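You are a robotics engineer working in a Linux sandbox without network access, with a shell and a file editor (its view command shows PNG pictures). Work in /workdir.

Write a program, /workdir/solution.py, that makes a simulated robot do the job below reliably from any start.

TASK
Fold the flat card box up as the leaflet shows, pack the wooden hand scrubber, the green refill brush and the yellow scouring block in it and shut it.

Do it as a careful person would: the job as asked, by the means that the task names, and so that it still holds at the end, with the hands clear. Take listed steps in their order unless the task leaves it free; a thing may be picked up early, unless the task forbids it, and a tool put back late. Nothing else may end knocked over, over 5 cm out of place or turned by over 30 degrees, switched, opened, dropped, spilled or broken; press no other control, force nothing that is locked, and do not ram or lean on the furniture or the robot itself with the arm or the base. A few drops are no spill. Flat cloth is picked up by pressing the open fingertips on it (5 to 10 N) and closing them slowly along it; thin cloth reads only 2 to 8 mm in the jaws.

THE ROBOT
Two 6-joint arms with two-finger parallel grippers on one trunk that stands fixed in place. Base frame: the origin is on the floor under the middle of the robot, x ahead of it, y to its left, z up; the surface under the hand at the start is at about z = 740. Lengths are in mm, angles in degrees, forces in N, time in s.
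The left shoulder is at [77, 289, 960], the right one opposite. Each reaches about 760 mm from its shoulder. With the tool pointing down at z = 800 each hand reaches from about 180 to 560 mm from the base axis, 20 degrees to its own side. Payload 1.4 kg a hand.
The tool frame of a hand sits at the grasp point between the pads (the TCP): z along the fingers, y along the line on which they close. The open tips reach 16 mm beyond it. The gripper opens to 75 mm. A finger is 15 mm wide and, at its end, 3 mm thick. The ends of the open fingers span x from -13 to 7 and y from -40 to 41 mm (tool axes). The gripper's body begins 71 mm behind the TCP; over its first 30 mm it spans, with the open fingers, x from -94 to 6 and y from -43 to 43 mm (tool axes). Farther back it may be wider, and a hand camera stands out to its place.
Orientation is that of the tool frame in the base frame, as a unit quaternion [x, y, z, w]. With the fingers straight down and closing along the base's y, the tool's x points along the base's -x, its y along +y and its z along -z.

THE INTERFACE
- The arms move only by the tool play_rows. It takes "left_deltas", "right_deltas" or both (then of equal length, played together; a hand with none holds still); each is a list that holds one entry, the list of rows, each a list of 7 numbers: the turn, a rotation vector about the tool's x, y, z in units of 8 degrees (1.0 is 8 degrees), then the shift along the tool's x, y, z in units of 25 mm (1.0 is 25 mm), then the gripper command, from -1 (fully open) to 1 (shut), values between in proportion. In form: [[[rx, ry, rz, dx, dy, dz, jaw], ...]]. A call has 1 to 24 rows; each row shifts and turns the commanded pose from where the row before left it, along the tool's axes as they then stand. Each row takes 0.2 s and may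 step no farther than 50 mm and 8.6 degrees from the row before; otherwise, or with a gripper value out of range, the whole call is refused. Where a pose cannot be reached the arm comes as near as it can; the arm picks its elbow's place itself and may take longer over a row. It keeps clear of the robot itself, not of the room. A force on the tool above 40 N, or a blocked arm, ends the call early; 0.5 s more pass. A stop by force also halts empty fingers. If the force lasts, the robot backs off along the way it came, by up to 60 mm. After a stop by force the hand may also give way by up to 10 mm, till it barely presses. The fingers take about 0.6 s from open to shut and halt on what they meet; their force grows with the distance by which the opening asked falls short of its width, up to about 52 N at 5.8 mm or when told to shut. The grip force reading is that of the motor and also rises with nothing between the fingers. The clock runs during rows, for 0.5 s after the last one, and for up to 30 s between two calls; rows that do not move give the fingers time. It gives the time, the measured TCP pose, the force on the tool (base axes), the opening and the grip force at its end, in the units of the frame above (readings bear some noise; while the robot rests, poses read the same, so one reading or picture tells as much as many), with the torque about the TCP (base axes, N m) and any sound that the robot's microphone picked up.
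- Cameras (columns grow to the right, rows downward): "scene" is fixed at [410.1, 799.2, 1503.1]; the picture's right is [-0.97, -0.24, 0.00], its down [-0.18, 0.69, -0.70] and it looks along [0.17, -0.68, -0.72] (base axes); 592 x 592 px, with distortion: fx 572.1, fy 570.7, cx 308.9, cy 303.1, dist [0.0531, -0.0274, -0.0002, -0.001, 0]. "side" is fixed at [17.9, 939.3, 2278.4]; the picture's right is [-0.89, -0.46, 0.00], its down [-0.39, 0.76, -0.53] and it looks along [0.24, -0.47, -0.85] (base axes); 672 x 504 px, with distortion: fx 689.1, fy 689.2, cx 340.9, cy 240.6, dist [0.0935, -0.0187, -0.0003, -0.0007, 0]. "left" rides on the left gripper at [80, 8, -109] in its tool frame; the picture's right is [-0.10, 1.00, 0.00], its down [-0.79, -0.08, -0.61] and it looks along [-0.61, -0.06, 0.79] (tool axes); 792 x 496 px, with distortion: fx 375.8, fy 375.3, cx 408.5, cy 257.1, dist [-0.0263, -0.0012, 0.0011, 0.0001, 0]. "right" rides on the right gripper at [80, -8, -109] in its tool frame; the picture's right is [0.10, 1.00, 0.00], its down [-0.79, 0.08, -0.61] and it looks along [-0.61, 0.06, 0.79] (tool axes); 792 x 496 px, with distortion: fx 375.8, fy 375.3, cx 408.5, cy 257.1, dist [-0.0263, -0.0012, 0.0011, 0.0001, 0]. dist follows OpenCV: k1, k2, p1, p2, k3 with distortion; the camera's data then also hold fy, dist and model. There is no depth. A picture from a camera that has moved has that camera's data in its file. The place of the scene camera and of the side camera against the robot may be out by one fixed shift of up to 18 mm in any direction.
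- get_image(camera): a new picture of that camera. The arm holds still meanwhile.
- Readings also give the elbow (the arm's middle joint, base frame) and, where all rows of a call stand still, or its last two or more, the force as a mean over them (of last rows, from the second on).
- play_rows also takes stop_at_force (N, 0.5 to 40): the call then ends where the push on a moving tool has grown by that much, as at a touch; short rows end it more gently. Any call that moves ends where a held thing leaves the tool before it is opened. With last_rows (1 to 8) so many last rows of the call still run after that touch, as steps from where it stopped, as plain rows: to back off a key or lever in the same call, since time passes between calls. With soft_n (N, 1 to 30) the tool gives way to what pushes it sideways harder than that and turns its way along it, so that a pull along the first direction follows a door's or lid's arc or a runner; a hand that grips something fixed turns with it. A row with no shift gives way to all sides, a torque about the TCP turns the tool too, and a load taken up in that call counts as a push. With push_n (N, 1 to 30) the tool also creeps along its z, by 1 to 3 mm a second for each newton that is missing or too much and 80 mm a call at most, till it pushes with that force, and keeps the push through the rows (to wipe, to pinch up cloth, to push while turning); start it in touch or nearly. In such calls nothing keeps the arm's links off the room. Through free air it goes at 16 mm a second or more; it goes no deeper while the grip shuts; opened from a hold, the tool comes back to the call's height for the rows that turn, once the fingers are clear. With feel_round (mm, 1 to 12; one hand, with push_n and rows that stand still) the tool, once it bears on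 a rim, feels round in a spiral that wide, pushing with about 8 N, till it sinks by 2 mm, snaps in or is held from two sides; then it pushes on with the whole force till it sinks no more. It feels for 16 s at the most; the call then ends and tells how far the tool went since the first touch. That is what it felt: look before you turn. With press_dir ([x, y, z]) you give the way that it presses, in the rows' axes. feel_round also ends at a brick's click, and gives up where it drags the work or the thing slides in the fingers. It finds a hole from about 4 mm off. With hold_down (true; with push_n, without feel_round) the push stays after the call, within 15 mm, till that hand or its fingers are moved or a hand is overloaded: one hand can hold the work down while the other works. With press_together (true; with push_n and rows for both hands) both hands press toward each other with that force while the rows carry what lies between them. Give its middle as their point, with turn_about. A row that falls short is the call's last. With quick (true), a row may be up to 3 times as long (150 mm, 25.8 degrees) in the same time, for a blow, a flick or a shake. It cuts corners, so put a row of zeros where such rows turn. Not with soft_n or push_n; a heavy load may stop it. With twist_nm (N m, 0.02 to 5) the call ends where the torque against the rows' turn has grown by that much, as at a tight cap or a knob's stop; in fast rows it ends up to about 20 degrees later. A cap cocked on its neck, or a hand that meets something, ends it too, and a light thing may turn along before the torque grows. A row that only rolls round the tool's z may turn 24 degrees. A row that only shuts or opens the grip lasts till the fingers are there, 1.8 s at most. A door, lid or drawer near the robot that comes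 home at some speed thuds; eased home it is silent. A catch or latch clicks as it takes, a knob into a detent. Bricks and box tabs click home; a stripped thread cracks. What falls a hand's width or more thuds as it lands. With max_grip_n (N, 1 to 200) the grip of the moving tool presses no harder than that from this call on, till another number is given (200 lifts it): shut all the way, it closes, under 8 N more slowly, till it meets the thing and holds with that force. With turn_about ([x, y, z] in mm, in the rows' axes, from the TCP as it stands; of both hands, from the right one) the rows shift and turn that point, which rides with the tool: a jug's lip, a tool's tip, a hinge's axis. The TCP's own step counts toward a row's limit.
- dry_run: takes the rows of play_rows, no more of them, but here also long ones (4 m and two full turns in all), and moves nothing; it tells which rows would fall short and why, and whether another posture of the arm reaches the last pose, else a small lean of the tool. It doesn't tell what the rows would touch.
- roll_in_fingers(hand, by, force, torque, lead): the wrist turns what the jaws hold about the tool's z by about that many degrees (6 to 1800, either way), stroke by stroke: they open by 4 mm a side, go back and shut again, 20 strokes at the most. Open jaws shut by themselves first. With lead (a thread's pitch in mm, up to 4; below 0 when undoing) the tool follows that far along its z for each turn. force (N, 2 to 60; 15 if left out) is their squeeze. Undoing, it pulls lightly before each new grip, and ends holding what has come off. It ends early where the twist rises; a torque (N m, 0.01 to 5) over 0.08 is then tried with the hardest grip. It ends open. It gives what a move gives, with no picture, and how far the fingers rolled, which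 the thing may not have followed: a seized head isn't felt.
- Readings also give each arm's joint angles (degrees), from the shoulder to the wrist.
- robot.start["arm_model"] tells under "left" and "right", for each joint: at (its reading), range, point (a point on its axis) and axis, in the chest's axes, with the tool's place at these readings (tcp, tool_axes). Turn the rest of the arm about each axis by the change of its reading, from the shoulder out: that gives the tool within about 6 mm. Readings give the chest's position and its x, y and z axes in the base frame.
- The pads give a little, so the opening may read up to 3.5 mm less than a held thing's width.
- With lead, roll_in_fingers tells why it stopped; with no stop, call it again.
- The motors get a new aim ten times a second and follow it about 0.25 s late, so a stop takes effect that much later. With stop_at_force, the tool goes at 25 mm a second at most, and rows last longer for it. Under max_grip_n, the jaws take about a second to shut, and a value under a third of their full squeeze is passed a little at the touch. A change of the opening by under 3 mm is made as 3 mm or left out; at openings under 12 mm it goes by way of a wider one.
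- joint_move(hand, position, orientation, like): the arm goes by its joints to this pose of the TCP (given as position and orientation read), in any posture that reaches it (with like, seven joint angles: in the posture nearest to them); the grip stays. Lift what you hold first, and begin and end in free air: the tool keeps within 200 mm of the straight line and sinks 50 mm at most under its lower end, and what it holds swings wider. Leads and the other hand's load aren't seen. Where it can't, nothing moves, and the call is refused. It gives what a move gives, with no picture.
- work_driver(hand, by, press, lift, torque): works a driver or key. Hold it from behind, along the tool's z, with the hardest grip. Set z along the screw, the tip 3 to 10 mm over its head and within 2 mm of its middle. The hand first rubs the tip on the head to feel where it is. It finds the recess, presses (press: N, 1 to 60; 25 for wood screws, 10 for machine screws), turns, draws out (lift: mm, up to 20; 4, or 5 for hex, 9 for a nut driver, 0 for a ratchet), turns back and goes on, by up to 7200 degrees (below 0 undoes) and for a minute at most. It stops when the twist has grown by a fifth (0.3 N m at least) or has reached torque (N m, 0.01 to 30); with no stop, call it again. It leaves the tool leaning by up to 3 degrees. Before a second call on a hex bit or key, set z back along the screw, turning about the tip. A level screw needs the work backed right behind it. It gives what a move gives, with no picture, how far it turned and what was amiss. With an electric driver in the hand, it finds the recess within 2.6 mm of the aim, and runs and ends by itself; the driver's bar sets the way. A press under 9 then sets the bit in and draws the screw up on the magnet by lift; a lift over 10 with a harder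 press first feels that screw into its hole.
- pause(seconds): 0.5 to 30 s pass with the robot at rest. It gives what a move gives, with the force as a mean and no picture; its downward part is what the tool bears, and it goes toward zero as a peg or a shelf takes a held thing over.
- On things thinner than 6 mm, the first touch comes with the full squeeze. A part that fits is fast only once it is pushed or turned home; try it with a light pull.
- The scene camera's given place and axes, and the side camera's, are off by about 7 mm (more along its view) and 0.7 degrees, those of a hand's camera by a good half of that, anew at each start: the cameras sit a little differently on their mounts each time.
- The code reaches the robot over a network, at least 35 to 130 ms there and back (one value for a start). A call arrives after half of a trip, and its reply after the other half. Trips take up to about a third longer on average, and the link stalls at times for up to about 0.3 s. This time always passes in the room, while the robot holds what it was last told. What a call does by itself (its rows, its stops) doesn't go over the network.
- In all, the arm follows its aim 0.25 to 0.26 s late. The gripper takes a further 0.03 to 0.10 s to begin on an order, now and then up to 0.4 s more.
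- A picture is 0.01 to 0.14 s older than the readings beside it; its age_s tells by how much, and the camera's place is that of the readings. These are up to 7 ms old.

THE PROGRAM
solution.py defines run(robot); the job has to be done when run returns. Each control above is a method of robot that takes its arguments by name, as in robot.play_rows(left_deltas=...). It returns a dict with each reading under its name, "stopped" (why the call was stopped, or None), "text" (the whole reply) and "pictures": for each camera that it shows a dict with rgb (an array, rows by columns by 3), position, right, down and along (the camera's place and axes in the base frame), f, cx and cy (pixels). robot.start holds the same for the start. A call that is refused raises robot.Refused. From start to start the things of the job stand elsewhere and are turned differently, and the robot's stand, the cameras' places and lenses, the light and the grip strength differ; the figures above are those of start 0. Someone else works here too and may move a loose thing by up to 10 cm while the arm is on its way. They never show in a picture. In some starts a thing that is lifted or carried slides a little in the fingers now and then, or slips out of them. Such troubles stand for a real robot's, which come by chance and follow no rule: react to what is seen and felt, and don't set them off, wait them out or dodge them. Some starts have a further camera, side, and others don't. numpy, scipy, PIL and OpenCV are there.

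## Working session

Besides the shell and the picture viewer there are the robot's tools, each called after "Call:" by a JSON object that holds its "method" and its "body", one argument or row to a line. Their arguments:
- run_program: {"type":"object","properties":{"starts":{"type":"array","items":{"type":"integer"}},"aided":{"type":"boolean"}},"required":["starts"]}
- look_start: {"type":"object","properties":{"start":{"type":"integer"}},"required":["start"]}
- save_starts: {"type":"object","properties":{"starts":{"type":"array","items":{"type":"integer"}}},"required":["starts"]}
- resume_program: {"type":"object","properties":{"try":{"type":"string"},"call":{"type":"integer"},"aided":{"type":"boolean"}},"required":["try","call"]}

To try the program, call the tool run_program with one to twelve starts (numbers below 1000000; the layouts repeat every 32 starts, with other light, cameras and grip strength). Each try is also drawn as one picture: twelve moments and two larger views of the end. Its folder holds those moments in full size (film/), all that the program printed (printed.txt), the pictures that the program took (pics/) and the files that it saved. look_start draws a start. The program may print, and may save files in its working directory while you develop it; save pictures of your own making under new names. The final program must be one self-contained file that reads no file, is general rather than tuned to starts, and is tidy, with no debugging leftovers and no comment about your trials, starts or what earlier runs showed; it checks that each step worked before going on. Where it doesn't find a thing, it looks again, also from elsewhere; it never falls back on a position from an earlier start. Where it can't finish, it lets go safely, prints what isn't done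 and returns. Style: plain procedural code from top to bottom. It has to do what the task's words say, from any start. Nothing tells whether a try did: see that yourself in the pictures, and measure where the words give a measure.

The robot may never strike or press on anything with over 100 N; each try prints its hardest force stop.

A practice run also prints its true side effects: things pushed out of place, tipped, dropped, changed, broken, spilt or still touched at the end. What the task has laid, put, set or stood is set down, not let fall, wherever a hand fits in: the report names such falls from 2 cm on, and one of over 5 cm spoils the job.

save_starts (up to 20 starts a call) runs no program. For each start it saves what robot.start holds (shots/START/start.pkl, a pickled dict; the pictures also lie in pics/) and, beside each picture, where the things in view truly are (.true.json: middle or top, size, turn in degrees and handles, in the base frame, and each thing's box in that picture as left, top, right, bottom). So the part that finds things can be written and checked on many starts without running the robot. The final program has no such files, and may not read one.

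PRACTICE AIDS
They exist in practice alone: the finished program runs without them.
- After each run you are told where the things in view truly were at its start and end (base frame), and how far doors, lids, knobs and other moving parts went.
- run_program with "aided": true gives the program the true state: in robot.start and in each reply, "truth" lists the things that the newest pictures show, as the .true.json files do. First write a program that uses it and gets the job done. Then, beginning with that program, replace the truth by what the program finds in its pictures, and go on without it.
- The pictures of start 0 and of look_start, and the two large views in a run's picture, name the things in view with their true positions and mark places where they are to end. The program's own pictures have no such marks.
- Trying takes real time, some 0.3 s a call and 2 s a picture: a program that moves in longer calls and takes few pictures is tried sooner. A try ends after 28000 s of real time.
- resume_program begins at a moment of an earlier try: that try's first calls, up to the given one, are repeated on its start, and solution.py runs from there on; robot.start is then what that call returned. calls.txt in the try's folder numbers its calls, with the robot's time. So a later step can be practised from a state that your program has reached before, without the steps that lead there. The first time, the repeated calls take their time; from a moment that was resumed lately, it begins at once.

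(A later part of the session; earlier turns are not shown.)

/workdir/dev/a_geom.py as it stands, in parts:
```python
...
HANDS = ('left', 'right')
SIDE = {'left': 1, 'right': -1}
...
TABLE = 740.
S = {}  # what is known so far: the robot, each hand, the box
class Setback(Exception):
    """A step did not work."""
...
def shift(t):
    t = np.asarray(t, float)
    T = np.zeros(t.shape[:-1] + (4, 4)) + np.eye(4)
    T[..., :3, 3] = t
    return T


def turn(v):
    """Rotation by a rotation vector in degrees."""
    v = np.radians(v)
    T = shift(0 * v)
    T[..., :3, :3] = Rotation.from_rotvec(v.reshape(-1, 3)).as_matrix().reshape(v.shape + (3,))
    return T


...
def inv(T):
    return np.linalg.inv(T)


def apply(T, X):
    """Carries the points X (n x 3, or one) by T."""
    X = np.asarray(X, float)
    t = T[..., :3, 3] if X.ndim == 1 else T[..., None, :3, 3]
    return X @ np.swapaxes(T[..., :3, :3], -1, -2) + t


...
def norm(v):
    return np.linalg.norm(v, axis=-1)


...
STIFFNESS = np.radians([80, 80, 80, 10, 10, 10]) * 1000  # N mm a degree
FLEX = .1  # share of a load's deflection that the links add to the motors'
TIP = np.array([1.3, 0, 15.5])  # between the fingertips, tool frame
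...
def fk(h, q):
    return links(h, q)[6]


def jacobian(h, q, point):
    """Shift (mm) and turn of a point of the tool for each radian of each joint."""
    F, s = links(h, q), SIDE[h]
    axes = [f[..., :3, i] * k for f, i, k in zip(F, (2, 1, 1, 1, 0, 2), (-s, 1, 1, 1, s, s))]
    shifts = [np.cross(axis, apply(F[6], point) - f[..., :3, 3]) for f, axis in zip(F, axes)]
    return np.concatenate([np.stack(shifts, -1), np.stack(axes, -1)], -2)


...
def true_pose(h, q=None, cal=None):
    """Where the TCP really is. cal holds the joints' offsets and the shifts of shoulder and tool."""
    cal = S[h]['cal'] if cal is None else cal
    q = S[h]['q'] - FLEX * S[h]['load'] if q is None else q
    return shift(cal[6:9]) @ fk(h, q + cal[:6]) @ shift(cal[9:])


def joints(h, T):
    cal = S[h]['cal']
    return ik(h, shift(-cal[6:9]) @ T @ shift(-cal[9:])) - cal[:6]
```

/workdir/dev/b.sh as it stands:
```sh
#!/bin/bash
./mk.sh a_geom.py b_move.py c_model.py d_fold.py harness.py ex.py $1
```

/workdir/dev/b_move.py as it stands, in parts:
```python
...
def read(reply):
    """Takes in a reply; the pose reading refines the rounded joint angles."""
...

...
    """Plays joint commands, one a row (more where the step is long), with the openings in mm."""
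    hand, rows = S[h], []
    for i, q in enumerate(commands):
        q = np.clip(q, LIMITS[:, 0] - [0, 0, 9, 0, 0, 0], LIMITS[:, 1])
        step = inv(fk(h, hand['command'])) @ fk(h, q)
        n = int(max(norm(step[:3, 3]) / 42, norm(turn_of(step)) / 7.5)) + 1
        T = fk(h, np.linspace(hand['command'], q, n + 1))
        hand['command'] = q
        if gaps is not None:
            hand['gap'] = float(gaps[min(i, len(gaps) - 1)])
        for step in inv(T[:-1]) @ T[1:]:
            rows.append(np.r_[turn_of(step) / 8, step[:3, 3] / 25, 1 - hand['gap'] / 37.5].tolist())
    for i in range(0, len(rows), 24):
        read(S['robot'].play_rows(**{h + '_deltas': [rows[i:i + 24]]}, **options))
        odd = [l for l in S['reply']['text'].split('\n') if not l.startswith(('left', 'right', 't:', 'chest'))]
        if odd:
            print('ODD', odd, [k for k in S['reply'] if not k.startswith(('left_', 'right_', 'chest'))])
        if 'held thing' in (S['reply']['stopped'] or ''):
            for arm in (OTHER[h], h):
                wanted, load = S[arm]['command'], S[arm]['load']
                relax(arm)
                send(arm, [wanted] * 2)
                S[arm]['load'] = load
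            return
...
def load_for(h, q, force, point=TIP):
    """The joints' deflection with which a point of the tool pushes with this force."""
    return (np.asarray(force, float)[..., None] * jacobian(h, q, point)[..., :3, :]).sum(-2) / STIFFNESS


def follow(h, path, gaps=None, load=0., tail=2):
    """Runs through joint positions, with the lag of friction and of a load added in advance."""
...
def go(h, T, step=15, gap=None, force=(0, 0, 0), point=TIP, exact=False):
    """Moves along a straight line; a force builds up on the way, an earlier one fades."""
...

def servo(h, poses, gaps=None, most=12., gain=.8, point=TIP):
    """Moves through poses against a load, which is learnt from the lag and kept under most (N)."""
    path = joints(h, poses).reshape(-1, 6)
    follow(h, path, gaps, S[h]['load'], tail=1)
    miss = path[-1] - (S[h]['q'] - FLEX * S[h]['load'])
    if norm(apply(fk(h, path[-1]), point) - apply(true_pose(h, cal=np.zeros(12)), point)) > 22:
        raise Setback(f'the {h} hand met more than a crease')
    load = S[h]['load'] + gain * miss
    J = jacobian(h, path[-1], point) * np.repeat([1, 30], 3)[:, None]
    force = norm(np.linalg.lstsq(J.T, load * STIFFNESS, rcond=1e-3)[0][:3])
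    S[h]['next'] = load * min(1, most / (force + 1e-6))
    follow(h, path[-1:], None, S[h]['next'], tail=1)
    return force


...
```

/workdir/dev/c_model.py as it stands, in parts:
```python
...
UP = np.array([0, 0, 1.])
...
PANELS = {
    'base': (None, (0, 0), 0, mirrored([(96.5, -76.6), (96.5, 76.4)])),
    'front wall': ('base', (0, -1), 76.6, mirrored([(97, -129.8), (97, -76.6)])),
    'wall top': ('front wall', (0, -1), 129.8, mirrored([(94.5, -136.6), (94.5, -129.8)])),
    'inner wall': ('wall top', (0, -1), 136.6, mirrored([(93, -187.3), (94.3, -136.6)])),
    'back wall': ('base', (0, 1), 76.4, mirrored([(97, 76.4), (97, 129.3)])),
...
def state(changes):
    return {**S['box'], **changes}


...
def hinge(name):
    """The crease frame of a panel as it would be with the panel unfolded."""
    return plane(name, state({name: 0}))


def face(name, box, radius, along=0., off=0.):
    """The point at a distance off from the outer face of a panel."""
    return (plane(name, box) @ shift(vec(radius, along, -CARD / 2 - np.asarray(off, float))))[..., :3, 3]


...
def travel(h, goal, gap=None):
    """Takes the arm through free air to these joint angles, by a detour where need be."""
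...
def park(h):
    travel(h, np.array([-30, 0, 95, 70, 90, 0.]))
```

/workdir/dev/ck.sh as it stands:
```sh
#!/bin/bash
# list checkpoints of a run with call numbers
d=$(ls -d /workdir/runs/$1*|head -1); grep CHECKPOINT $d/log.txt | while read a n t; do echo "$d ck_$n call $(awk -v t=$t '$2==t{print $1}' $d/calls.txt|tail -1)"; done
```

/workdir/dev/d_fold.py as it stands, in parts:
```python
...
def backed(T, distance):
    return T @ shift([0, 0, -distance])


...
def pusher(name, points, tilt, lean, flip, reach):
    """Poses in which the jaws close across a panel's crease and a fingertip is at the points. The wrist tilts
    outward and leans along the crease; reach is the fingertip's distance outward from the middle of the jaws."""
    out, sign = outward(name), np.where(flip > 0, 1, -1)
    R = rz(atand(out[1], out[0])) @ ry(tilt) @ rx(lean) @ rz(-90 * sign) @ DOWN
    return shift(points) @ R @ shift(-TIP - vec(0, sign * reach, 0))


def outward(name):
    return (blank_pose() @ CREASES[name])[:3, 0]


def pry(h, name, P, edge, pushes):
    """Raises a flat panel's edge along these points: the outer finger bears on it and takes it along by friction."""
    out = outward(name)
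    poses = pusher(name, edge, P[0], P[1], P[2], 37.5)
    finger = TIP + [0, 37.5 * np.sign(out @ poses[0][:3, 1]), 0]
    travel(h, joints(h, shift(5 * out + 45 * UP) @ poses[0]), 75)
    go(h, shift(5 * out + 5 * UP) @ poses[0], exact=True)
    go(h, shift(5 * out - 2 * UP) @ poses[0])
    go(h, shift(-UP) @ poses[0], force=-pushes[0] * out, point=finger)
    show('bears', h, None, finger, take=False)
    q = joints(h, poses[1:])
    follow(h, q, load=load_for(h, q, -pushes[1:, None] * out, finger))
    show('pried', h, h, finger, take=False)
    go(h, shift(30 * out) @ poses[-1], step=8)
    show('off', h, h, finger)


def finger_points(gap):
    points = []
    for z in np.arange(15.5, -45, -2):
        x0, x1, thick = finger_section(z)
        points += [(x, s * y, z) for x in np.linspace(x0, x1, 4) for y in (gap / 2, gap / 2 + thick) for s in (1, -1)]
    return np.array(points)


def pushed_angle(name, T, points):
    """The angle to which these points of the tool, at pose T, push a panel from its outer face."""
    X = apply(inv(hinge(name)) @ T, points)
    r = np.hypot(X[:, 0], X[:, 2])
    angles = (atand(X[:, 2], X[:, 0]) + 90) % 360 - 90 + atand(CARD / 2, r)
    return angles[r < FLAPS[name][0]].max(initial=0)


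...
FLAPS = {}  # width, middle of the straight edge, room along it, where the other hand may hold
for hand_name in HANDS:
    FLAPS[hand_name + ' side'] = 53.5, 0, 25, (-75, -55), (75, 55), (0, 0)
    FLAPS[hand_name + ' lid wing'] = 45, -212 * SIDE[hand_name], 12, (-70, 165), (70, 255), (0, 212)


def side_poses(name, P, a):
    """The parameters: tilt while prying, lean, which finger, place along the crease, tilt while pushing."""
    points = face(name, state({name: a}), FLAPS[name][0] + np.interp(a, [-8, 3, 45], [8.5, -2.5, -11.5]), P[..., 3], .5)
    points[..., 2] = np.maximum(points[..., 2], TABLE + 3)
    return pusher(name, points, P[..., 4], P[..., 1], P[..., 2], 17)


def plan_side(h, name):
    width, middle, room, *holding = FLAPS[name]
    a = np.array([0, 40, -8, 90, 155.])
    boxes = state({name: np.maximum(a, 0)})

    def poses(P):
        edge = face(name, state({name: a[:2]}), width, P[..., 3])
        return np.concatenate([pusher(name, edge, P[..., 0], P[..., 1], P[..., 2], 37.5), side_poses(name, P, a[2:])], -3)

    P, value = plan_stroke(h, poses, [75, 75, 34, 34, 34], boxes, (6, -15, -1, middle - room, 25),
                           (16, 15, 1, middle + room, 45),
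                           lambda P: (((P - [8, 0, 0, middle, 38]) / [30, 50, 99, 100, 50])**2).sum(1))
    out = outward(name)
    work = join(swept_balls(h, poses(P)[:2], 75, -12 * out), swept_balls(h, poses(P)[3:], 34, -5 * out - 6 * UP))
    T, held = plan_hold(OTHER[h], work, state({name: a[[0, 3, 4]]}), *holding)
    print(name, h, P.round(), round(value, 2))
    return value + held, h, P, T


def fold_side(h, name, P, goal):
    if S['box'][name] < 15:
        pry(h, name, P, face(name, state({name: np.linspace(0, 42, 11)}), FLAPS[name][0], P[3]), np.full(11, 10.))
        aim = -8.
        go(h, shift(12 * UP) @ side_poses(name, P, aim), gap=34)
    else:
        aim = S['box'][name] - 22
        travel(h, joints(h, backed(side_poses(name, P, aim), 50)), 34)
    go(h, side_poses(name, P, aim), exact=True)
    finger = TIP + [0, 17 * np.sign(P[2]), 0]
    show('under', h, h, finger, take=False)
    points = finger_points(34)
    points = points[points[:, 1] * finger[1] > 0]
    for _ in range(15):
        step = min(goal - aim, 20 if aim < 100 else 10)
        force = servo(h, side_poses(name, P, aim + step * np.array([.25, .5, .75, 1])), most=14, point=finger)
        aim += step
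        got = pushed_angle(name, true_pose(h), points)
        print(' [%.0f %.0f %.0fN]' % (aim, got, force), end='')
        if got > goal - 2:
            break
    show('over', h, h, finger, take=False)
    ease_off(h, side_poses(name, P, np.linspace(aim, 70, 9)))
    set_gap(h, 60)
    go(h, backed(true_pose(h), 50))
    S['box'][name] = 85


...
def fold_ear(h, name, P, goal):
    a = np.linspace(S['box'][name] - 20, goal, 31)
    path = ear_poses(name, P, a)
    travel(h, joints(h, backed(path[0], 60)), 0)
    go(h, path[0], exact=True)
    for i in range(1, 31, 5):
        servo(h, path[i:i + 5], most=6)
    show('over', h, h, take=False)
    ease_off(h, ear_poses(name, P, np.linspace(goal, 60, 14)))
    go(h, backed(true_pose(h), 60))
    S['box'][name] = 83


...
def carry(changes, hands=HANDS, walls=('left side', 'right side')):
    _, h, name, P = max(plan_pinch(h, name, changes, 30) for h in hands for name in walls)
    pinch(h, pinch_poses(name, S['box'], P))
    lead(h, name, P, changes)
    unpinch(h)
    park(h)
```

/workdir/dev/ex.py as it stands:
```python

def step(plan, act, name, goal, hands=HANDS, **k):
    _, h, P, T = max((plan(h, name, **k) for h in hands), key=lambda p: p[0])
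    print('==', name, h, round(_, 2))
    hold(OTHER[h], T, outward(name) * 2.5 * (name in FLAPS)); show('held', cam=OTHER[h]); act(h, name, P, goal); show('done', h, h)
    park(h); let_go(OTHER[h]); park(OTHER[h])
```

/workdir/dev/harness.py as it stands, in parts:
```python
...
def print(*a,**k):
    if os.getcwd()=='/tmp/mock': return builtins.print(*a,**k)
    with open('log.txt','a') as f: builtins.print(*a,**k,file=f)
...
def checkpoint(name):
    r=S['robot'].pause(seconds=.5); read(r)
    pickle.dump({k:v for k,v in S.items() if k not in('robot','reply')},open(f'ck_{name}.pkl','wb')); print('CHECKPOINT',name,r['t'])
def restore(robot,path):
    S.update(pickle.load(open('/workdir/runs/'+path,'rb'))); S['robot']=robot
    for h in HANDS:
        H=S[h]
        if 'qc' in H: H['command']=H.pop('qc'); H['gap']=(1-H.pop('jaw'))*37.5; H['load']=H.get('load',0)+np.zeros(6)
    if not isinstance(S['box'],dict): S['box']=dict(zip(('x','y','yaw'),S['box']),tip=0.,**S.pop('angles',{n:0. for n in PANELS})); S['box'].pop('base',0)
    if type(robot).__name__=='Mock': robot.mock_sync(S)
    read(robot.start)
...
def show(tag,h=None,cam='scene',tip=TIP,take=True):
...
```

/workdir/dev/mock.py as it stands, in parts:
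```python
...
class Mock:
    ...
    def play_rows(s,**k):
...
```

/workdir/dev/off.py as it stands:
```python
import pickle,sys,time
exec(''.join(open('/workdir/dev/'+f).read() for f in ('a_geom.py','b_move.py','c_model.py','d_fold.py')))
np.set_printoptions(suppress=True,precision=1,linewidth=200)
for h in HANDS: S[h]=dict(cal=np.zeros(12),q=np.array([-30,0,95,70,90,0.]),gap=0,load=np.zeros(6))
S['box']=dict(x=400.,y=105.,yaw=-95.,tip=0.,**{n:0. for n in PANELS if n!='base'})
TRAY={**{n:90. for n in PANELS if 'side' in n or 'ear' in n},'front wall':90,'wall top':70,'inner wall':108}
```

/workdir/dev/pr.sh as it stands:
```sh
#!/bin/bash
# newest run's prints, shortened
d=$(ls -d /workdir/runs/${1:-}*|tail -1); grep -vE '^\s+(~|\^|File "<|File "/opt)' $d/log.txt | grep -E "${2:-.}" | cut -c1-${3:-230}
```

View /tmp/a.png

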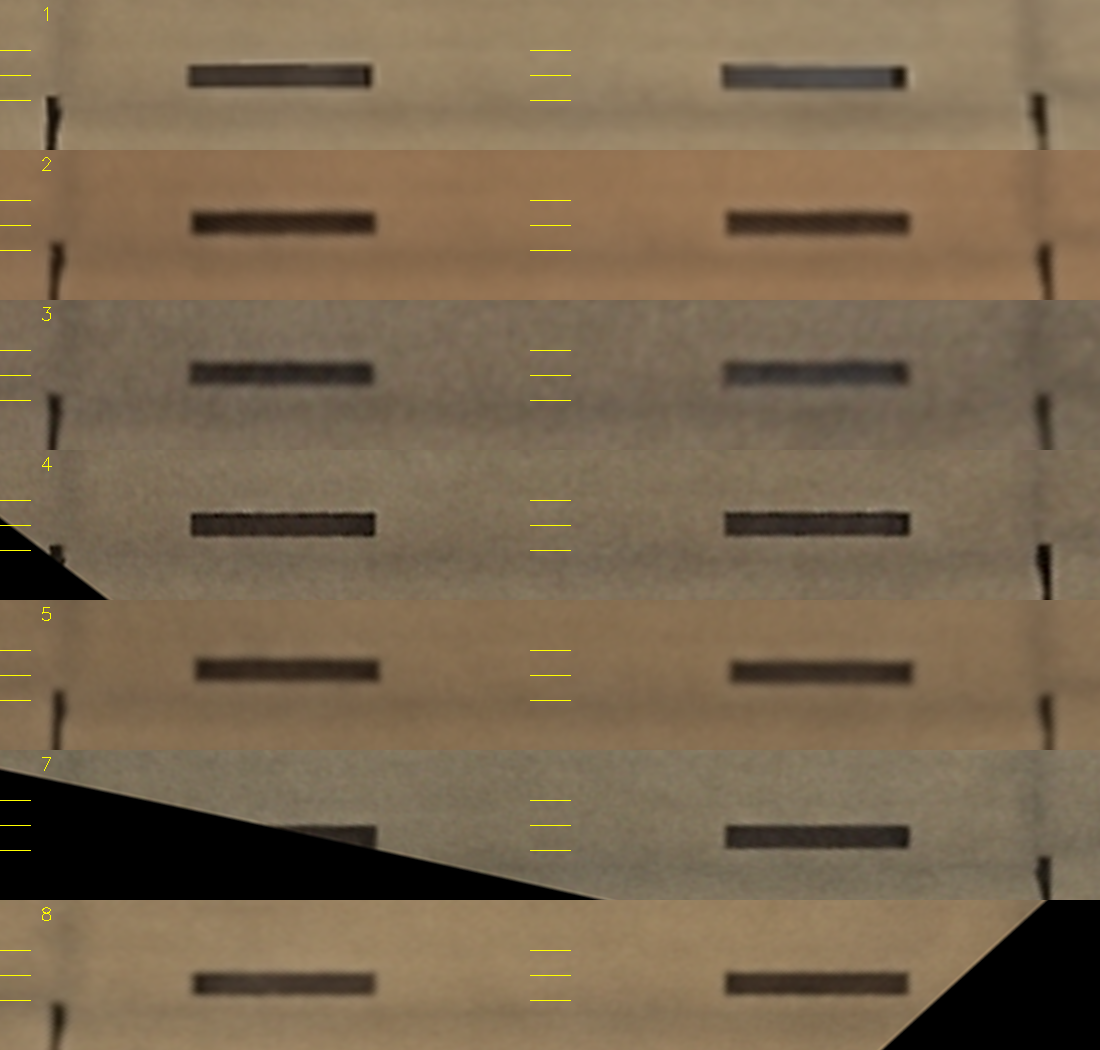

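```bash
cd /workdir/dev
python3 - <<'EOF'
s=open('b_move.py').read()
s=s.replace("def send(h, commands, gaps=None):","def send(h, commands, gaps=None, **options):")
s=s.replace("play_rows(**{h + '_deltas': [rows[i:i + 24]]}))","play_rows(**{h + '_deltas': [rows[i:i + 24]]}, **options))")
s=s.replace("""def set_gap(h, gap):
    send(h, [S[h]['command']] * 5, [gap])""","""def set_gap(h, gap, grip=200):
    send(h, [S[h]['command']] * 5, [gap], max_grip_n=grip)""")
open('b_move.py','w').write(s)
EOF
cat > e19.py <<'EOF'


def run(robot):
    restore(robot, '040_start12/ck_seated.pkl')
    S['box'].update({n: 90. for n in PANELS if 'side' in n or 'ear' in n}, **{'front wall': 90, 'wall top': 70, 'inner wall': 108})
    h = 'right'
    def at(z):
        return pusher('front wall', face('front wall', S['box'], z, 0, -5), 0, 0, np.array(-1), 0)
    travel(h, joints(h, backed(at(28), 60)), 30); go(h, at(28), exact=True); show('around', h, h, take=False)
    set_gap(h, 0, 10); set_gap(h, 0, 10); show('shut %.1f %.0fN' % (S['reply'][h + '_finger_gap'], S['reply'][h + '_gripper_force']), h, h, take=False)
    for grip, push in ((10, 10), (10, 20), (7, 20), (5, 20)):
        set_gap(h, 0, grip)
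        q = joints(h, true_pose(h))
        follow(h, [q] * 4, None, load_for(h, q, -push * UP))
        show('grip %d push %d gap %.1f %.0fN' % (grip, push, S['reply'][h + '_finger_gap'], S['reply'][h + '_gripper_force']), h, h, take=False)
    follow(h, joints(h, true_pose(h)[None]))
    set_gap(h, 30); show('open', h, h, take=False)
    go(h, backed(true_pose(h), 60), gap=30); set_gap(h, 0)
    T = pusher('front wall', face('front wall', S['box'], 56.5, 0, -6), 0, 0, np.array(-1), 0)
    go(h, backed(T, 8), exact=True)
    for push in (8, 15, 22):
        go(h, T, step=2, force=-push * UP); show('press %d' % push, h, h, take=False)
    go(h, backed(T, 60)); show('done', h, h); park(h); checkpoint('seated')
EOF
./b.sh e19.py && OPENBLAS_NUM_THREADS=1 python3 mock.py 12 | cut -c1-200 | tail -3
```

```text
MOCK: limit right [37. 66. 24. 85. 90. 50.]
CHECKPOINT seated 0.0
calls 27 rows 200
```

Call:
{"method": "resume_program", "body": {
  "try": "040_start12",
  "call": 534,
  "aided": true
}}

```text
start 12: the program ran to its end; ended at 944 s after 43 calls; force stops 0; side effects: none; picture: runs/043_start12/film.png
truly, at the start (base frame, mm): flat card box middle [370.0, 119.0, 741.0], turned -96.0 degrees; wooden hand scrubber middle [410.0, -338.0, 754.0], turned 14.0 degrees; flat card box inside top [372.0, 119.0, 743.0], turned -96.0 degrees; green refill brush middle [397.0, -254.0, 754.0], turned -170.0 degrees; yellow scouring block middle [379.0, -171.0, 754.0], turned 7.0 degrees; flat card box right front ear middle [255.0, 7.0, 741.0], turned to -0.0 degrees (shut 90.0, open 0.0); flat card box front wall middle [267.0, 130.0, 741.0], turned to -0.0 degrees (shut 90.0, open 0.0); flat card box right side middle [357.0, -3.0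, 741.0], turned to 0.0 degrees (shut 90.0, open 0.0); flat card box wall top middle [237.0, 133.0, 741.0], turned to -0.0 degrees (shut 90.0, open 0.0); flat card box inner wall middle [208.0, 136.0, 741.0], turned to -0.0 degrees (shut 90.0, open 0.0); flat card box right back ear middle [459.0, -14.0, 741.0], turned to 0.0 degrees (shut 90.0, open 0.0); grey order tray middle [395.0, -254.0, 746.0], turned 10.0 degrees; flat card box left front ear middle [281.0, 252.0, 741.0], turned to -0.0 degrees (shut 90.0, open 0.0); flat card box back wall middle [473.0, 108.0, 741.0], turned to -0.0 degrees (shut 90.0, open 0.0); flat card box left side middle [383.0, 242.0, 741.0], turned to 0.0 degrees (shut 90.0, open 0.0); flat card box left back ear middle [485.0, 231.0, 741.0], turned to 0.0 degrees (shut 90.0, open 0.0)
truly, at the end (base frame, mm): flat card box middle [413.0, 128.0, 742.0], turned -12.0 degrees; wooden hand scrubber middle [410.0, -338.0, 754.0], turned 14.0 degrees; flat card box inside top [414.0, 130.0, 743.0], turned -12.0 degrees; green refill brush middle [397.0, -254.0, 754.0], turned -170.0 degrees; yellow scouring block middle [379.0, -171.0, 754.0], turned 7.0 degrees; flat card box left lid wing middle [346.0, 351.0, 742.0], turned to 0.0 degrees (shut 90.0, open 0.0); flat card box lid flap middle [474.0, 417.0, 742.0], turned to 0.0 degrees (shut 90.0, open 0.0); grey order tray middle [395.0, -254.0, 746.0], turned 10.0 degrees; flat card box lid middle [455.0, 325.0, 741.0], turned to 0.0 degrees (shut 90.0, open 0.0); flat card box left back ear middle [363.0, 214.0, 768.0], turned to 89.4 degrees (shut 90.0, open 0.0); flat card box back wall middle [435.0, 229.0, 742.0], turned to -0.0 degrees (shut 90.0, open 0.0); flat card box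 left side middle [319.0, 148.0, 768.0], turned to 90.2 degrees (shut 90.0, open 0.0); tea towel middle [591.0, 582.0, 760.0], its own corners [[704.0, 507.0, 769.0], [704.0, 656.0, 745.0], [490.0, 656.0, 745.0], [482.0, 511.0, 764.0]], 25% lying open; flat card box right lid wing middle [565.0, 305.0, 742.0], turned to 0.4 degrees (shut 90.0, open 0.0); white towel tub middle [593.0, 580.0, 765.0], turned -90.0 degrees; flat card box right back ear middle [495.0, 188.0, 768.0], turned to 86.6 degrees (shut 90.0, open 0.0)
truly, parts that move: flat card box right front ear turns from 90 (shut) to 0 (open) degrees: -0 at the start, -0 to -0 on the way, -0 at the end; flat card box front wall turns from 90 (shut) to 0 (open) degrees: -0 at the start, -0 to 90.5 on the way, 89.5 at the end; flat card box right side turns from 90 (shut) to 0 (open) degrees: 0 at the start, 0 to 89.7 on the way, 89.5 at the end; flat card box wall top turns from 90 (shut) to 0 (open) degrees: -0 at the start, -0 to 85.4 on the way, 85.4 at the end; flat card box inner wall turns from 90 (shut) to 0 (open) degrees: -0 at the start, -0 to 110.5 on the way, 93.8 at the end; flat card box right back ear turns from 90 (shut) to 0 (open) degrees: 0 at the start, 0 to 86.9 on the way, 86.6 at the end; flat card box left front ear turns from 90 (shut) to 0 (open) degrees: -0 at the start, -0 to -0 on the way, -0 at the end; flat card box back wall turns from 90 (shut) to 0 (open) degrees: -0 at the start, -0.5 to -0 on the way, -0 at the end
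```

```bash
cd /workdir/dev && ./pr.sh 043 . 200 | grep -v 'joints allow'; ./ck.sh 043
```

```text
around box [413, 132, 742] -12.0 t0 LS=90 RS=90 LB=90 RB=87 FW=90 WT=70 IW=109 tip [ -0.5 -74.4  29.9] F [-1.8 -0.1 -1.8]
shut 9.0 9N box [412, 130, 743] -12.0 t0 LS=90 RS=90 LB=90 RB=87 FW=90 WT=70 IW=110 tip [ -0.7 -74.8  32. ] F [-1.5 -2.6  1. ]
grip 10 push 10 gap 9.3 12N box [413, 129, 742] -12.0 t0 LS=90 RS=90 LB=90 RB=87 FW=90 WT=81 IW=100 tip [  0.3 -74.5  28.3] F [ 2.   4.1 14.8]
grip 10 push 20 gap 9.3 10N box [413, 128, 741] -12.0 t0 LS=90 RS=90 LB=89 RB=87 FW=90 WT=83 IW=97 tip [  2.1 -73.9   6.5] F [ 0.4  1.3 17.3]
grip 7 push 20 gap 9.3 10N box [413, 128, 741] -12.0 t0 LS=90 RS=90 LB=89 RB=87 FW=90 WT=83 IW=97 tip [  2.2 -73.6   6.5] F [ 1.8  4.3 18.2]
grip 5 push 20 gap 9.0 8N box [413, 128, 742] -12.0 t0 LS=90 RS=90 LB=89 RB=87 FW=90 WT=83 IW=97 tip [  2.1 -73.8   6.5] F [-0.9  1.9 18.3]
open box [413, 128, 742] -12.0 t0 LS=90 RS=90 LB=89 RB=87 FW=90 WT=83 IW=96 tip [  2.3 -74.6   9. ] F [-2.5 -2.6 -1. ]
press 8 box [413, 128, 742] -12.0 t0 LS=90 RS=90 LB=89 RB=87 FW=90 WT=83 IW=96 tip [ -0.2 -74.4  57.9] F [ 4.7  3.9 11.1]
press 15 box [413, 128, 742] -12.0 t0 LS=90 RS=90 LB=89 RB=87 FW=90 WT=83 IW=96 tip [ -0.3 -72.9  58.4] F [-2.5 -6.1 16.2]
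press 22 box [413, 128, 742] -12.0 t0 LS=90 RS=90 LB=89 RB=87 FW=90 WT=85 IW=94 tip [  0.1 -73.5  58.2] F [ 0.8 -0.3 23.8]
done box [413, 128, 742] -12.0 t0 LS=90 RS=90 LB=89 RB=87 FW=90 WT=85 IW=94 MOVED [413. 128. -12.   0.] tip [  6.5 -58.5 104.1] F [ 0.5 -0.5  1.6]
CHECKPOINT seated 944.2
/workdir/runs/043_start12 ck_seated call 577
```

```bash
cd /workdir/dev
cat > /tmp/t.py <<'EOF'
exec(open('/workdir/dev/off.py').read())
S['box'].update(TRAY,x=302,y=101,yaw=-93,tip=35,**{'back wall':35})
for h in HANDS:
    n=h+' lid wing'
    v,_,P,T=plan_side(h,n)
    for a in (-8,30,70,110,150):
        q=joints(h,side_poses(n,P,a)); J=np.radians(jacobian(h,q,TIP))[:3]
        C=J@np.diag(1/STIFFNESS)@jacobian(h,q,TIP)[:3].T
        Ji=np.linalg.inv(jacobian(h,q,TIP).T)[:3]*STIFFNESS
        print(a,q.round(),'compliance',np.linalg.eigvalsh(C).round(2),'N per deg',norm(Ji.T).round(1))
EOF
OPENBLAS_NUM_THREADS=1 python3 /tmp/t.py
```

```text
hold right [ 21. -16.  24.  62. 173.] -0.29
left lid wing left [   8.    0.    1. -212.   38.] -0.0
-8 [-3. 75. 42. 68. 52. -8.] compliance [2.9 6.3 6.5] N per deg [ 2.7 11.1 22.   1.5  0.   0.4]
30 [-1. 72. 45. 67. 52. -6.] compliance [2.8 6.3 6.5] N per deg [ 2.7 10.1 19.9  1.4  0.   0.4]
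70 [ 1. 69. 47. 66. 52. -3.] compliance [2.8 6.3 6.4] N per deg [ 2.7  9.6 18.9  1.3  0.   0.4]
110 [ 4. 68. 49. 63. 52.  1.] compliance [2.7 6.4 6.5] N per deg [ 2.7  9.1 17.8  1.3  0.   0.4]
150 [ 6. 69. 51. 59. 52.  3.] compliance [2.6 6.4 6.7] N per deg [ 2.7  8.8 17.   1.2  0.   0.4]
hold left [-13. -20. 162. -70. 170.] -0.27
right lid wing right [  9.   7.  -1. 204.  39.] -0.03
-8 [17. 56. 81. 19. 56. 29.] compliance [1.7 6.4 9.1] N per deg [2.9 5.7 9.8 0.8 0.1 0.4]
30 [19. 56. 79. 21. 57. 32.] compliance [1.8 6.6 9.1] N per deg [ 2.9  5.8 10.1  0.8  0.1  0.4]
70 [21. 55. 76. 23. 58. 34.] compliance [1.8 6.7 9.1] N per deg [ 2.8  6.  10.5  0.8  0.2  0.4]
110 [24. 57. 72. 24. 59. 37.] compliance [1.9 6.9 9.4] N per deg [ 2.8  6.2 11.1  0.8  0.2  0.4]
150 [26. 61. 69. 23. 60. 38.] compliance [1.8 7.  9.8] N per deg [ 2.7  6.4 11.7  0.9  0.2  0.3]
```

```bash
cd /workdir/dev && python3 - <<'EOF'
s=open('b_move.py').read()
a=s.index('def servo('); b=s.index('def set_gap(')
s=s[:a]+'''def split_load(h, q, load, point):
    """A load as a force at this point of the tool, and what that leaves over."""
    force = np.linalg.lstsq(load_for(h, q, np.eye(3), point).T, load, rcond=None)[0]
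    return force, np.clip(load - load_for(h, q, force, point), -2, 2)


def servo(h, poses, gaps=None, most=12., gain=.8, point=TIP, swing=(0, 0, 0)):
    """Moves through poses against a force, which is learnt from the lag and kept under most (N). On the way the
    force turns by the rotation vector swing."""
    path = joints(h, poses)
    force, rest = split_load(h, S[h]['q'], S[h]['load'], point)
    forces = apply(turn(np.outer(np.arange(1, len(path) + 1) / len(path), swing)), force)
    follow(h, path, gaps, load_for(h, path, forces, point) + rest, tail=1)
    now = S[h]['q'] - FLEX * S[h]['load']
    if norm(apply(fk(h, path[-1]), point) - apply(fk(h, now), point)) > 25:
        raise Setback(f'the {h} hand met more than a crease')
    force, rest = split_load(h, path[-1], S[h]['load'] + gain * (path[-1] - now), point)
    follow(h, path[-1:], None, load_for(h, path[-1], force * min(1, most / (norm(force) + 1e-6)), point) + rest, tail=1)
    return norm(force)


'''+s[b:]
s=s.replace("""        odd = [l for l in S['reply']['text'].split('\\n') if not l.startswith(('left', 'right', 't:', 'chest'))]""","""        odd = [l for l in S['reply']['text'].split('\\n') if not l.startswith(('left', 'right', 't:', 'chest', ' right j', ' left j')) and 'joints allow' not in l]""")
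open('b_move.py','w').write(s)
s=open('d_fold.py').read()
s=s.replace("step * np.array([.25, .5, .75, 1])), most=14, point=finger)","step * np.array([.25, .5, .75, 1])), most=14, point=finger,\n                      swing=-step * hinge(name)[:3, 1])")
s=s.replace("servo(h, path[i:i + 5], most=6)","servo(h, path[i:i + 5], most=6, swing=(a[0] - a[5]) * hinge(name)[:3, 1])")
s=s.replace("[8.5, -2.5, -11.5]","[8.5, -2.5, -12.5]")
open('d_fold.py','w').write(s)
EOF
cat > e20.py <<'EOF'


def run(robot):
    restore(robot, '043_start12/ck_seated.pkl')
    S['box'].update({n: 90. for n in PANELS if 'side' in n or 'ear' in n}, **{'front wall': 90, 'wall top': 85, 'inner wall': 94})
    show('begin')
    carry([{'tip': 92, 'back wall': 92}, {'tip': 35, 'back wall': 35}, {'x': 300, 'y': 100, 'yaw': -92}])
    show('turned'); S['box']['back wall'] = S['box']['tip']; checkpoint('wingplace')
    for h in HANDS:
        step(plan_side, fold_side, h + ' lid wing', 156, [h])
        checkpoint(h + 'wing')
EOF
./b.sh e20.py && OPENBLAS_NUM_THREADS=1 python3 mock.py 12 | cut -c1-200 | grep -v ' box '
```

```text
pinch left left side [ 30. -12.  25.   0.] -0.65
pinch left right side [ 30.  45. -48.  -0.] -5.61
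pinch right left side [ 30. -45.  55.  -0.] -44.53
pinch right right side [ 30. -44. -42.   1.] -60.87
gap 0.0
CHECKPOINT wingplace 0.0
hold right [ 19. -19.  18.  66. 188.] -0.28
left lid wing left [   8.   -0.    1. -212.   38.] -0.0
== left lid wing left -0.28
bears tip [-73.2 210.3   2.6] F [ 0.1  0.2 -0.4]
CHECKPOINT leftwing 0.0
hold left [  1. -31. 142. -46. 167.] -0.4
right lid wing right [  9.   6.  -1. 206.  38.] -0.02
== right lid wing right -0.42
bears tip [ 64.4 209.3  17. ] F [ 0.2 -0.5 -0.2]
CHECKPOINT rightwing 0.0
calls 120 rows 815
```

Call:
{"method": "resume_program", "body": {
  "try": "043_start12",
  "call": 577,
  "aided": true
}}

```text
start 12: the program ran to its end; ended at 1183 s after 164 calls; force stops 0; side effects: none; picture: runs/044_start12/film.png
truly, at the start (base frame, mm): flat card box middle [370.0, 119.0, 741.0], turned -96.0 degrees; wooden hand scrubber middle [410.0, -338.0, 754.0], turned 14.0 degrees; flat card box inside top [372.0, 119.0, 743.0], turned -96.0 degrees; green refill brush middle [397.0, -254.0, 754.0], turned -170.0 degrees; yellow scouring block middle [379.0, -171.0, 754.0], turned 7.0 degrees; flat card box right front ear middle [255.0, 7.0, 741.0], turned to -0.0 degrees (shut 90.0, open 0.0); flat card box front wall middle [267.0, 130.0, 741.0], turned to -0.0 degrees (shut 90.0, open 0.0); flat card box right side middle [357.0, -3.0, 741.0], turned to 0.0 degrees (shut 90.0, open 0.0); flat card box wall top middle [237.0, 133.0, 741.0], turned to -0.0 degrees (shut 90.0, open 0.0); flat card box inner wall middle [208.0, 136.0, 741.0], turned to -0.0 degrees (shut 90.0, open 0.0); flat card box right back ear middle [459.0, -14.0, 741.0], turned to 0.0 degrees (shut 90.0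, open 0.0); grey order tray middle [395.0, -254.0, 746.0], turned 10.0 degrees; flat card box left front ear middle [281.0, 252.0, 741.0], turned to -0.0 degrees (shut 90.0, open 0.0); flat card box back wall middle [473.0, 108.0, 741.0], turned to -0.0 degrees (shut 90.0, open 0.0); flat card box left side middle [383.0, 242.0, 741.0], turned to 0.0 degrees (shut 90.0, open 0.0); flat card box left back ear middle [485.0, 231.0, 741.0], turned to 0.0 degrees (shut 90.0, open 0.0)
truly, at the end (base frame, mm): flat card box middle [313.0, 100.0, 783.0], turned -92.0 degrees; wooden hand scrubber middle [410.0, -338.0, 754.0], turned 14.0 degrees; flat card box inside top [315.0, 100.0, 783.0], turned -92.0 degrees; green refill brush middle [397.0, -254.0, 754.0], turned -170.0 degrees; yellow scouring block middle [379.0, -171.0, 754.0], turned 7.0 degrees; flat card box left side middle [330.0, 195.0, 805.0], turned to 90.9 degrees (shut 90.0, open 0.0); grey order tray middle [395.0, -254.0, 746.0], turned 10.0 degrees; flat card box wall top middle [280.0, 101.0, 868.0], turned to 85.4 degrees (shut 90.0, open 0.0); flat card box left back ear middle [391.0, 164.0, 765.0], turned to 88.4 degrees (shut 90.0, open 0.0); flat card box inner wall middle [269.0, 101.0, 844.0], turned to 93.8 degrees (shut 90.0, open 0.0); tea towel middle [591.0, 582.0, 760.0], its own corners [[704.0, 507.0, 769.0], [704.0, 656.0, 745.0], [490.0, 656.0, 745.0], [482.0, 511.0, 764.0]], 25% lying open; white towel tub middle [593.0, 580.0, 765.0], turned -90.0 degrees; flat card box left lid wing middle [509.0, 206.0, 742.0], turned to 1.5 degrees (shut 90.0, open 0.0)
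truly, parts that move: flat card box right front ear turns from 90 (shut) to 0 (open) degrees: -0 at the start, -0 to -0 on the way, -0 at the end; flat card box front wall turns from 90 (shut) to 0 (open) degrees: -0 at the start, -0 to 89.5 on the way, 89.5 at the end; flat card box right side turns from 90 (shut) to 0 (open) degrees: 0 at the start, 0 to 89.7 on the way, 89.5 at the end; flat card box wall top turns from 90 (shut) to 0 (open) degrees: -0 at the start, -0 to 85.4 on the way, 85.4 at the end; flat card box inner wall turns from 90 (shut) to 0 (open) degrees: -0 at the start, -0 to 110.5 on the way, 93.8 at the end; flat card box right back ear turns from 90 (shut) to 0 (open) degrees: 0 at the start, 0 to 89.8 on the way, 86 at the end; flat card box left front ear turns from 90 (shut) to 0 (open) degrees: -0 at the start, -0 to 89.6 on the way, 89.6 at the end; flat card box back wall turns from 90 (shut) to 0 (open) degrees: -0 at the start, -0.5 to 90.3 on the way, 32.9 at the end
```

```bash
cd /workdir/dev && ./pr.sh 044 . 260 | grep -v '^lead'; ./ck.sh 044
```

```text
begin box [413, 128, 742] -12.0 t0 LS=90 LB=89 RB=87
pinch left left side [ 30. -14.  26.   1.] -0.63
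pinch left right side [ 30.  45. -48.  -0.] -5.61
pinch right left side [ 30. -45.  55.  -0.] -44.62
pinch right right side [ 30. -44. -42.   1.] -60.87
gap 2.0
turned box [313, 100, 785] -92.0 t34 LS=91 LF=90 LB=89 FW=90 WT=85 IW=94 LW=1
CHECKPOINT wingplace 1003.7
hold right [ 19. -19.  18.  66. 188.] -0.28
left lid wing left [   8.   -0.    1. -212.   38.] -0.0
== left lid wing left -0.28
held box [313, 100, 785] -92.0 t34 LS=91 RS=90 LB=89 RB=86 WT=85 IW=94 BW=34 LW=1
bears tip [-136.6  210.1    3.8] F [-11.   -3.3   5.9]
pried box [313, 98, 789] -92.0 t34 LS=91 RS=90 LB=89 RB=86 WT=85 IW=94 BW=34 LW=15 RW=3 tip [-133.3  209.2   28.2] F [-11.8  -3.1  -1.3]
off box [313, 100, 784] -92.0 t33 LS=91 RS=90 LB=88 RB=86 WT=85 IW=94 BW=33 RW=1 MOVED [300.4 100.6 -91.9  33.4] tip [-161.2  213.4   23.6] F [ 0.5  8.3 -0.2]
under box [313, 100, 784] -92.0 t33 LS=91 RS=90 LB=88 RB=86 WT=85 IW=94 BW=33 RW=1 tip [-146.2  212.3    4.4] F [-5.4  8.1  7.5]
 [12 10 1N] [32 33 1N] [52 51 1N] [72 70 2N] [92 91 2N] [112 111 2N] [122 121 1N] [132 131 1N] [142 137 2N] [152 154 1N]over box [313, 100, 784] -92.0 t33 LS=91 RS=90 LB=88 RB=86 WT=85 IW=94 BW=33 RW=1 tip [-63.8 211.   17.1] F [-0.3 -2.8  1. ]
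done box [313, 100, 784] -92.0 t33 LS=91 RS=90 LB=88 RB=86 WT=85 IW=94 BW=33 RW=1 tip [-126.8  209.5   80.4] F [ 0.9 -9.6 -0.4]
CHECKPOINT leftwing 1092.4
hold left [-18. -13. 164. -68. 170.] -0.27
right lid wing right [ 10.   6.  -0. 203.  38.] -0.02
== right lid wing right -0.29
held box [313, 100, 784] -92.0 t33 LS=91 RS=90 LB=88 RB=86 WT=85 IW=94 BW=33 RW=1
bears tip [135.7 203.2  -0.8] F [16.3 -8.1  1.5]
pried box [313, 100, 783] -92.0 t33 LS=91 RS=90 LB=88 RB=86 WT=85 IW=94 BW=33 LW=2 RW=8 tip [ 54.9 200.1  47.9] F [ 3.9 -5.8 -0.5]
off box [313, 100, 783] -92.0 t33 LS=91 RS=90 LB=88 RB=86 WT=85 IW=94 BW=33 LW=2 RW=8 tip [161.4 200.7  23.7] F [-3.8  6.2 -1.5]
under box [313, 100, 783] -92.0 t33 LS=91 RS=90 LB=88 RB=86 WT=85 IW=94 BW=33 LW=2 RW=8 tip [144.7 203.9   3.9] F [ 2.2 -5.   0.1]
 [12 17 1N] [32 33 0N] [52 50 1N] [72 70 1N] [92 91 0N] [112 113 0N] [122 124 0N] [132 133 0N] [142 144 0N] [152 154 0N] [156 157 0N]over box [313, 100, 783] -92.0 t33 LS=91 RS=90 LB=88 RB=86 WT=85 IW=94 BW=33 LW=2 RW=7 tip [ 62.8 204.   15.6] F [ 3.3 -6.   1.
done box [313, 100, 783] -92.0 t33 LS=91 RS=90 LB=88 RB=86 WT=85 IW=94 BW=33 LW=2 RW=7 tip [127.3 195.3  71.6] F [-2.2  4.1 -1.2]
CHECKPOINT rightwing 1182.5
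/workdir/runs/044_start12 ck_wingplace call 625
/workdir/runs/044_start12 ck_leftwing call 683
/workdir/runs/044_start12 ck_rightwing call 741
```

```bash
cd /workdir/dev
python3 - <<'EOF'
s=open('d_fold.py').read()
a=s.index('def pry('); b=s.index('def finger_points(')
s=s[:a]+'''def bear(h, T, finger, out, push):
    """Sets a fingertip on the table outside its place in pose T and pushes it inward. Gives the table's felt height."""
    go(h, shift(5 * out + 5 * UP) @ T, exact=True)
    q = joints(h, shift(5 * out - 1.5 * UP) @ T)
    follow(h, [q], load=load_for(h, q, -3 * UP, finger))
    felt = shift((apply(true_pose(h), finger) - apply(T, finger)) * UP)
    show('table', h, None, finger, take=False)
    q = joints(h, felt @ T)
    follow(h, [q, q], load=load_for(h, q, -push * out - [[2], [1]] * UP, finger), tail=1)
    show('bears', h, None, finger, take=False)
    return felt


def pry(h, name, P, edge, pushes):
    """Raises a flat panel's edge along these points: the outer finger bears on it and takes it along by friction."""
    out = outward(name)
    poses = pusher(name, edge, P[0], P[1], P[2], 37.5)
    finger = TIP + [0, 37.5 * np.sign(out @ poses[0][:3, 1]), 0]
    travel(h, joints(h, shift(5 * out + 45 * UP) @ poses[0]), 75)
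    poses = bear(h, poses[0], finger, out, pushes[0]) @ poses
    q = joints(h, np.concatenate([poses[1:], shift(np.outer([0, 10, 20, 30], out)) @ poses[-1]]))
    follow(h, q, load=load_for(h, q, -np.r_[pushes[1:], pushes[-1] / 2, 0, 0, 0][:, None] * out, finger))
    show('off', h, h, finger)


'''+s[b:]
a=s.index('for hand_name in HANDS:\n    FLAPS'); b=s.index('def side_poses(')
s=s[:a]+'''for hand_name in HANDS:
    near, far = sorted((-55 * SIDE[hand_name], 15 * SIDE[hand_name]))
    FLAPS[hand_name + ' side'] = 53.5, 0, 25, (near, -55), (far, 55), (0, 0)
    FLAPS[hand_name + ' lid wing'] = 45, -212 * SIDE[hand_name], 12, (near, 165), (far, 255), (0, 212)


'''+s[b:]
s=s.replace("np.interp(a, [-8, 3, 45], [8.5, -2.5, -12.5])","np.interp(a, [0, 45], [-4, -12.5])")
s=s.replace("    points[..., 2] = np.maximum(points[..., 2], TABLE + 3)\n    return pusher(name, points, P[..., 4]","    points[..., 2] = np.maximum(points[..., 2], TABLE + 1.5)\n    return pusher(name, points, P[..., 4]")
s=s.replace("a = np.array([0, 40, -8, 90, 155.])","a = np.array([0, 40, 0, 90, 155.])").replace("state({name: np.maximum(a, 0)})","state({name: a})")
a=s.index('def fold_side('); b=s.index("    points = finger_points(34)")
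s=s[:a]+'''def fold_side(h, name, P, goal):
    finger, out, felt = TIP + [0, 17 * np.sign(P[2]), 0], outward(name), np.eye(4)
    if S['box'][name] < 4:
        pry(h, name, P, face(name, state({name: np.linspace(0, 44, 8)}), FLAPS[name][0], P[3]), np.full(8, 10.))
    if S['box'][name] < 35:
        aim, start = 0, shift(4 * out) @ side_poses(name, P, 0)
        travel(h, joints(h, shift(15 * out + 25 * UP) @ start), 34)
        felt = bear(h, start, finger, out, 6)
    else:
        aim = S['box'][name] - 22
        travel(h, joints(h, backed(side_poses(name, P, aim), 50)), 34)
        go(h, side_poses(name, P, aim), exact=True)
    show('under', h, h, finger, take=False)
'''+s[b:]
s=s.replace("force = servo(h, side_poses(name, P, aim + step","force = servo(h, felt @ side_poses(name, P, aim + step")
s=s.replace("got = pushed_angle(name, true_pose(h), points)","got = pushed_angle(name, inv(felt) @ true_pose(h), points)")
open('d_fold.py','w').write(s)
EOF
cat > e21.py <<'EOF'


def run(robot):
    restore(robot, '044_start12/ck_wingplace.pkl')
    for h in HANDS:
        step(plan_side, fold_side, h + ' lid wing', 156, [h])
        checkpoint(h + 'wing')
EOF
./b.sh e21.py && OPENBLAS_NUM_THREADS=1 python3 mock.py 12 | cut -c1-200 | grep -v ' box '
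```

```text
hold right [ 24. -21.  24.  15. 174.] -0.41
left lid wing left [   8.   -0.    1. -212.   38.] -0.0
== left lid wing left -0.41
table tip [-141.6  210.3  -11.2] F [ 0.1  0.2 -0.4]
bears tip [-72.5 212.3  -9.3] F [ 0.1  0.2 -0.4]
table tip [-145.8  210.5  -12. ] F [ 0.1  0.2 -0.4]
bears tip [-107.3  208.9   -5.1] F [ 0.1  0.2 -0.4]Traceback (most recent call last):
  File "/workdir/dev/mock.py", line 30, in <module>
    os.makedirs('/tmp/mock',exist_ok=True); os.chdir('/tmp/mock'); os.system('rm -f s*.png'); g={}; exec(open('/workdir/solution.py').read(),g); m=Mock(int(sys.argv[1]),g); g['run'](m); print('calls',m.n,'rows',m.rows)
                                                                                                                                                                             ~~~~~~~~^^^
  File "<string>", line 944, in run
  File "<string>", line 936, in step
  File "<string>", line 719, in fold_side
  File "<string>", line 300, in servo
Setback: the left hand met more than a crease
```

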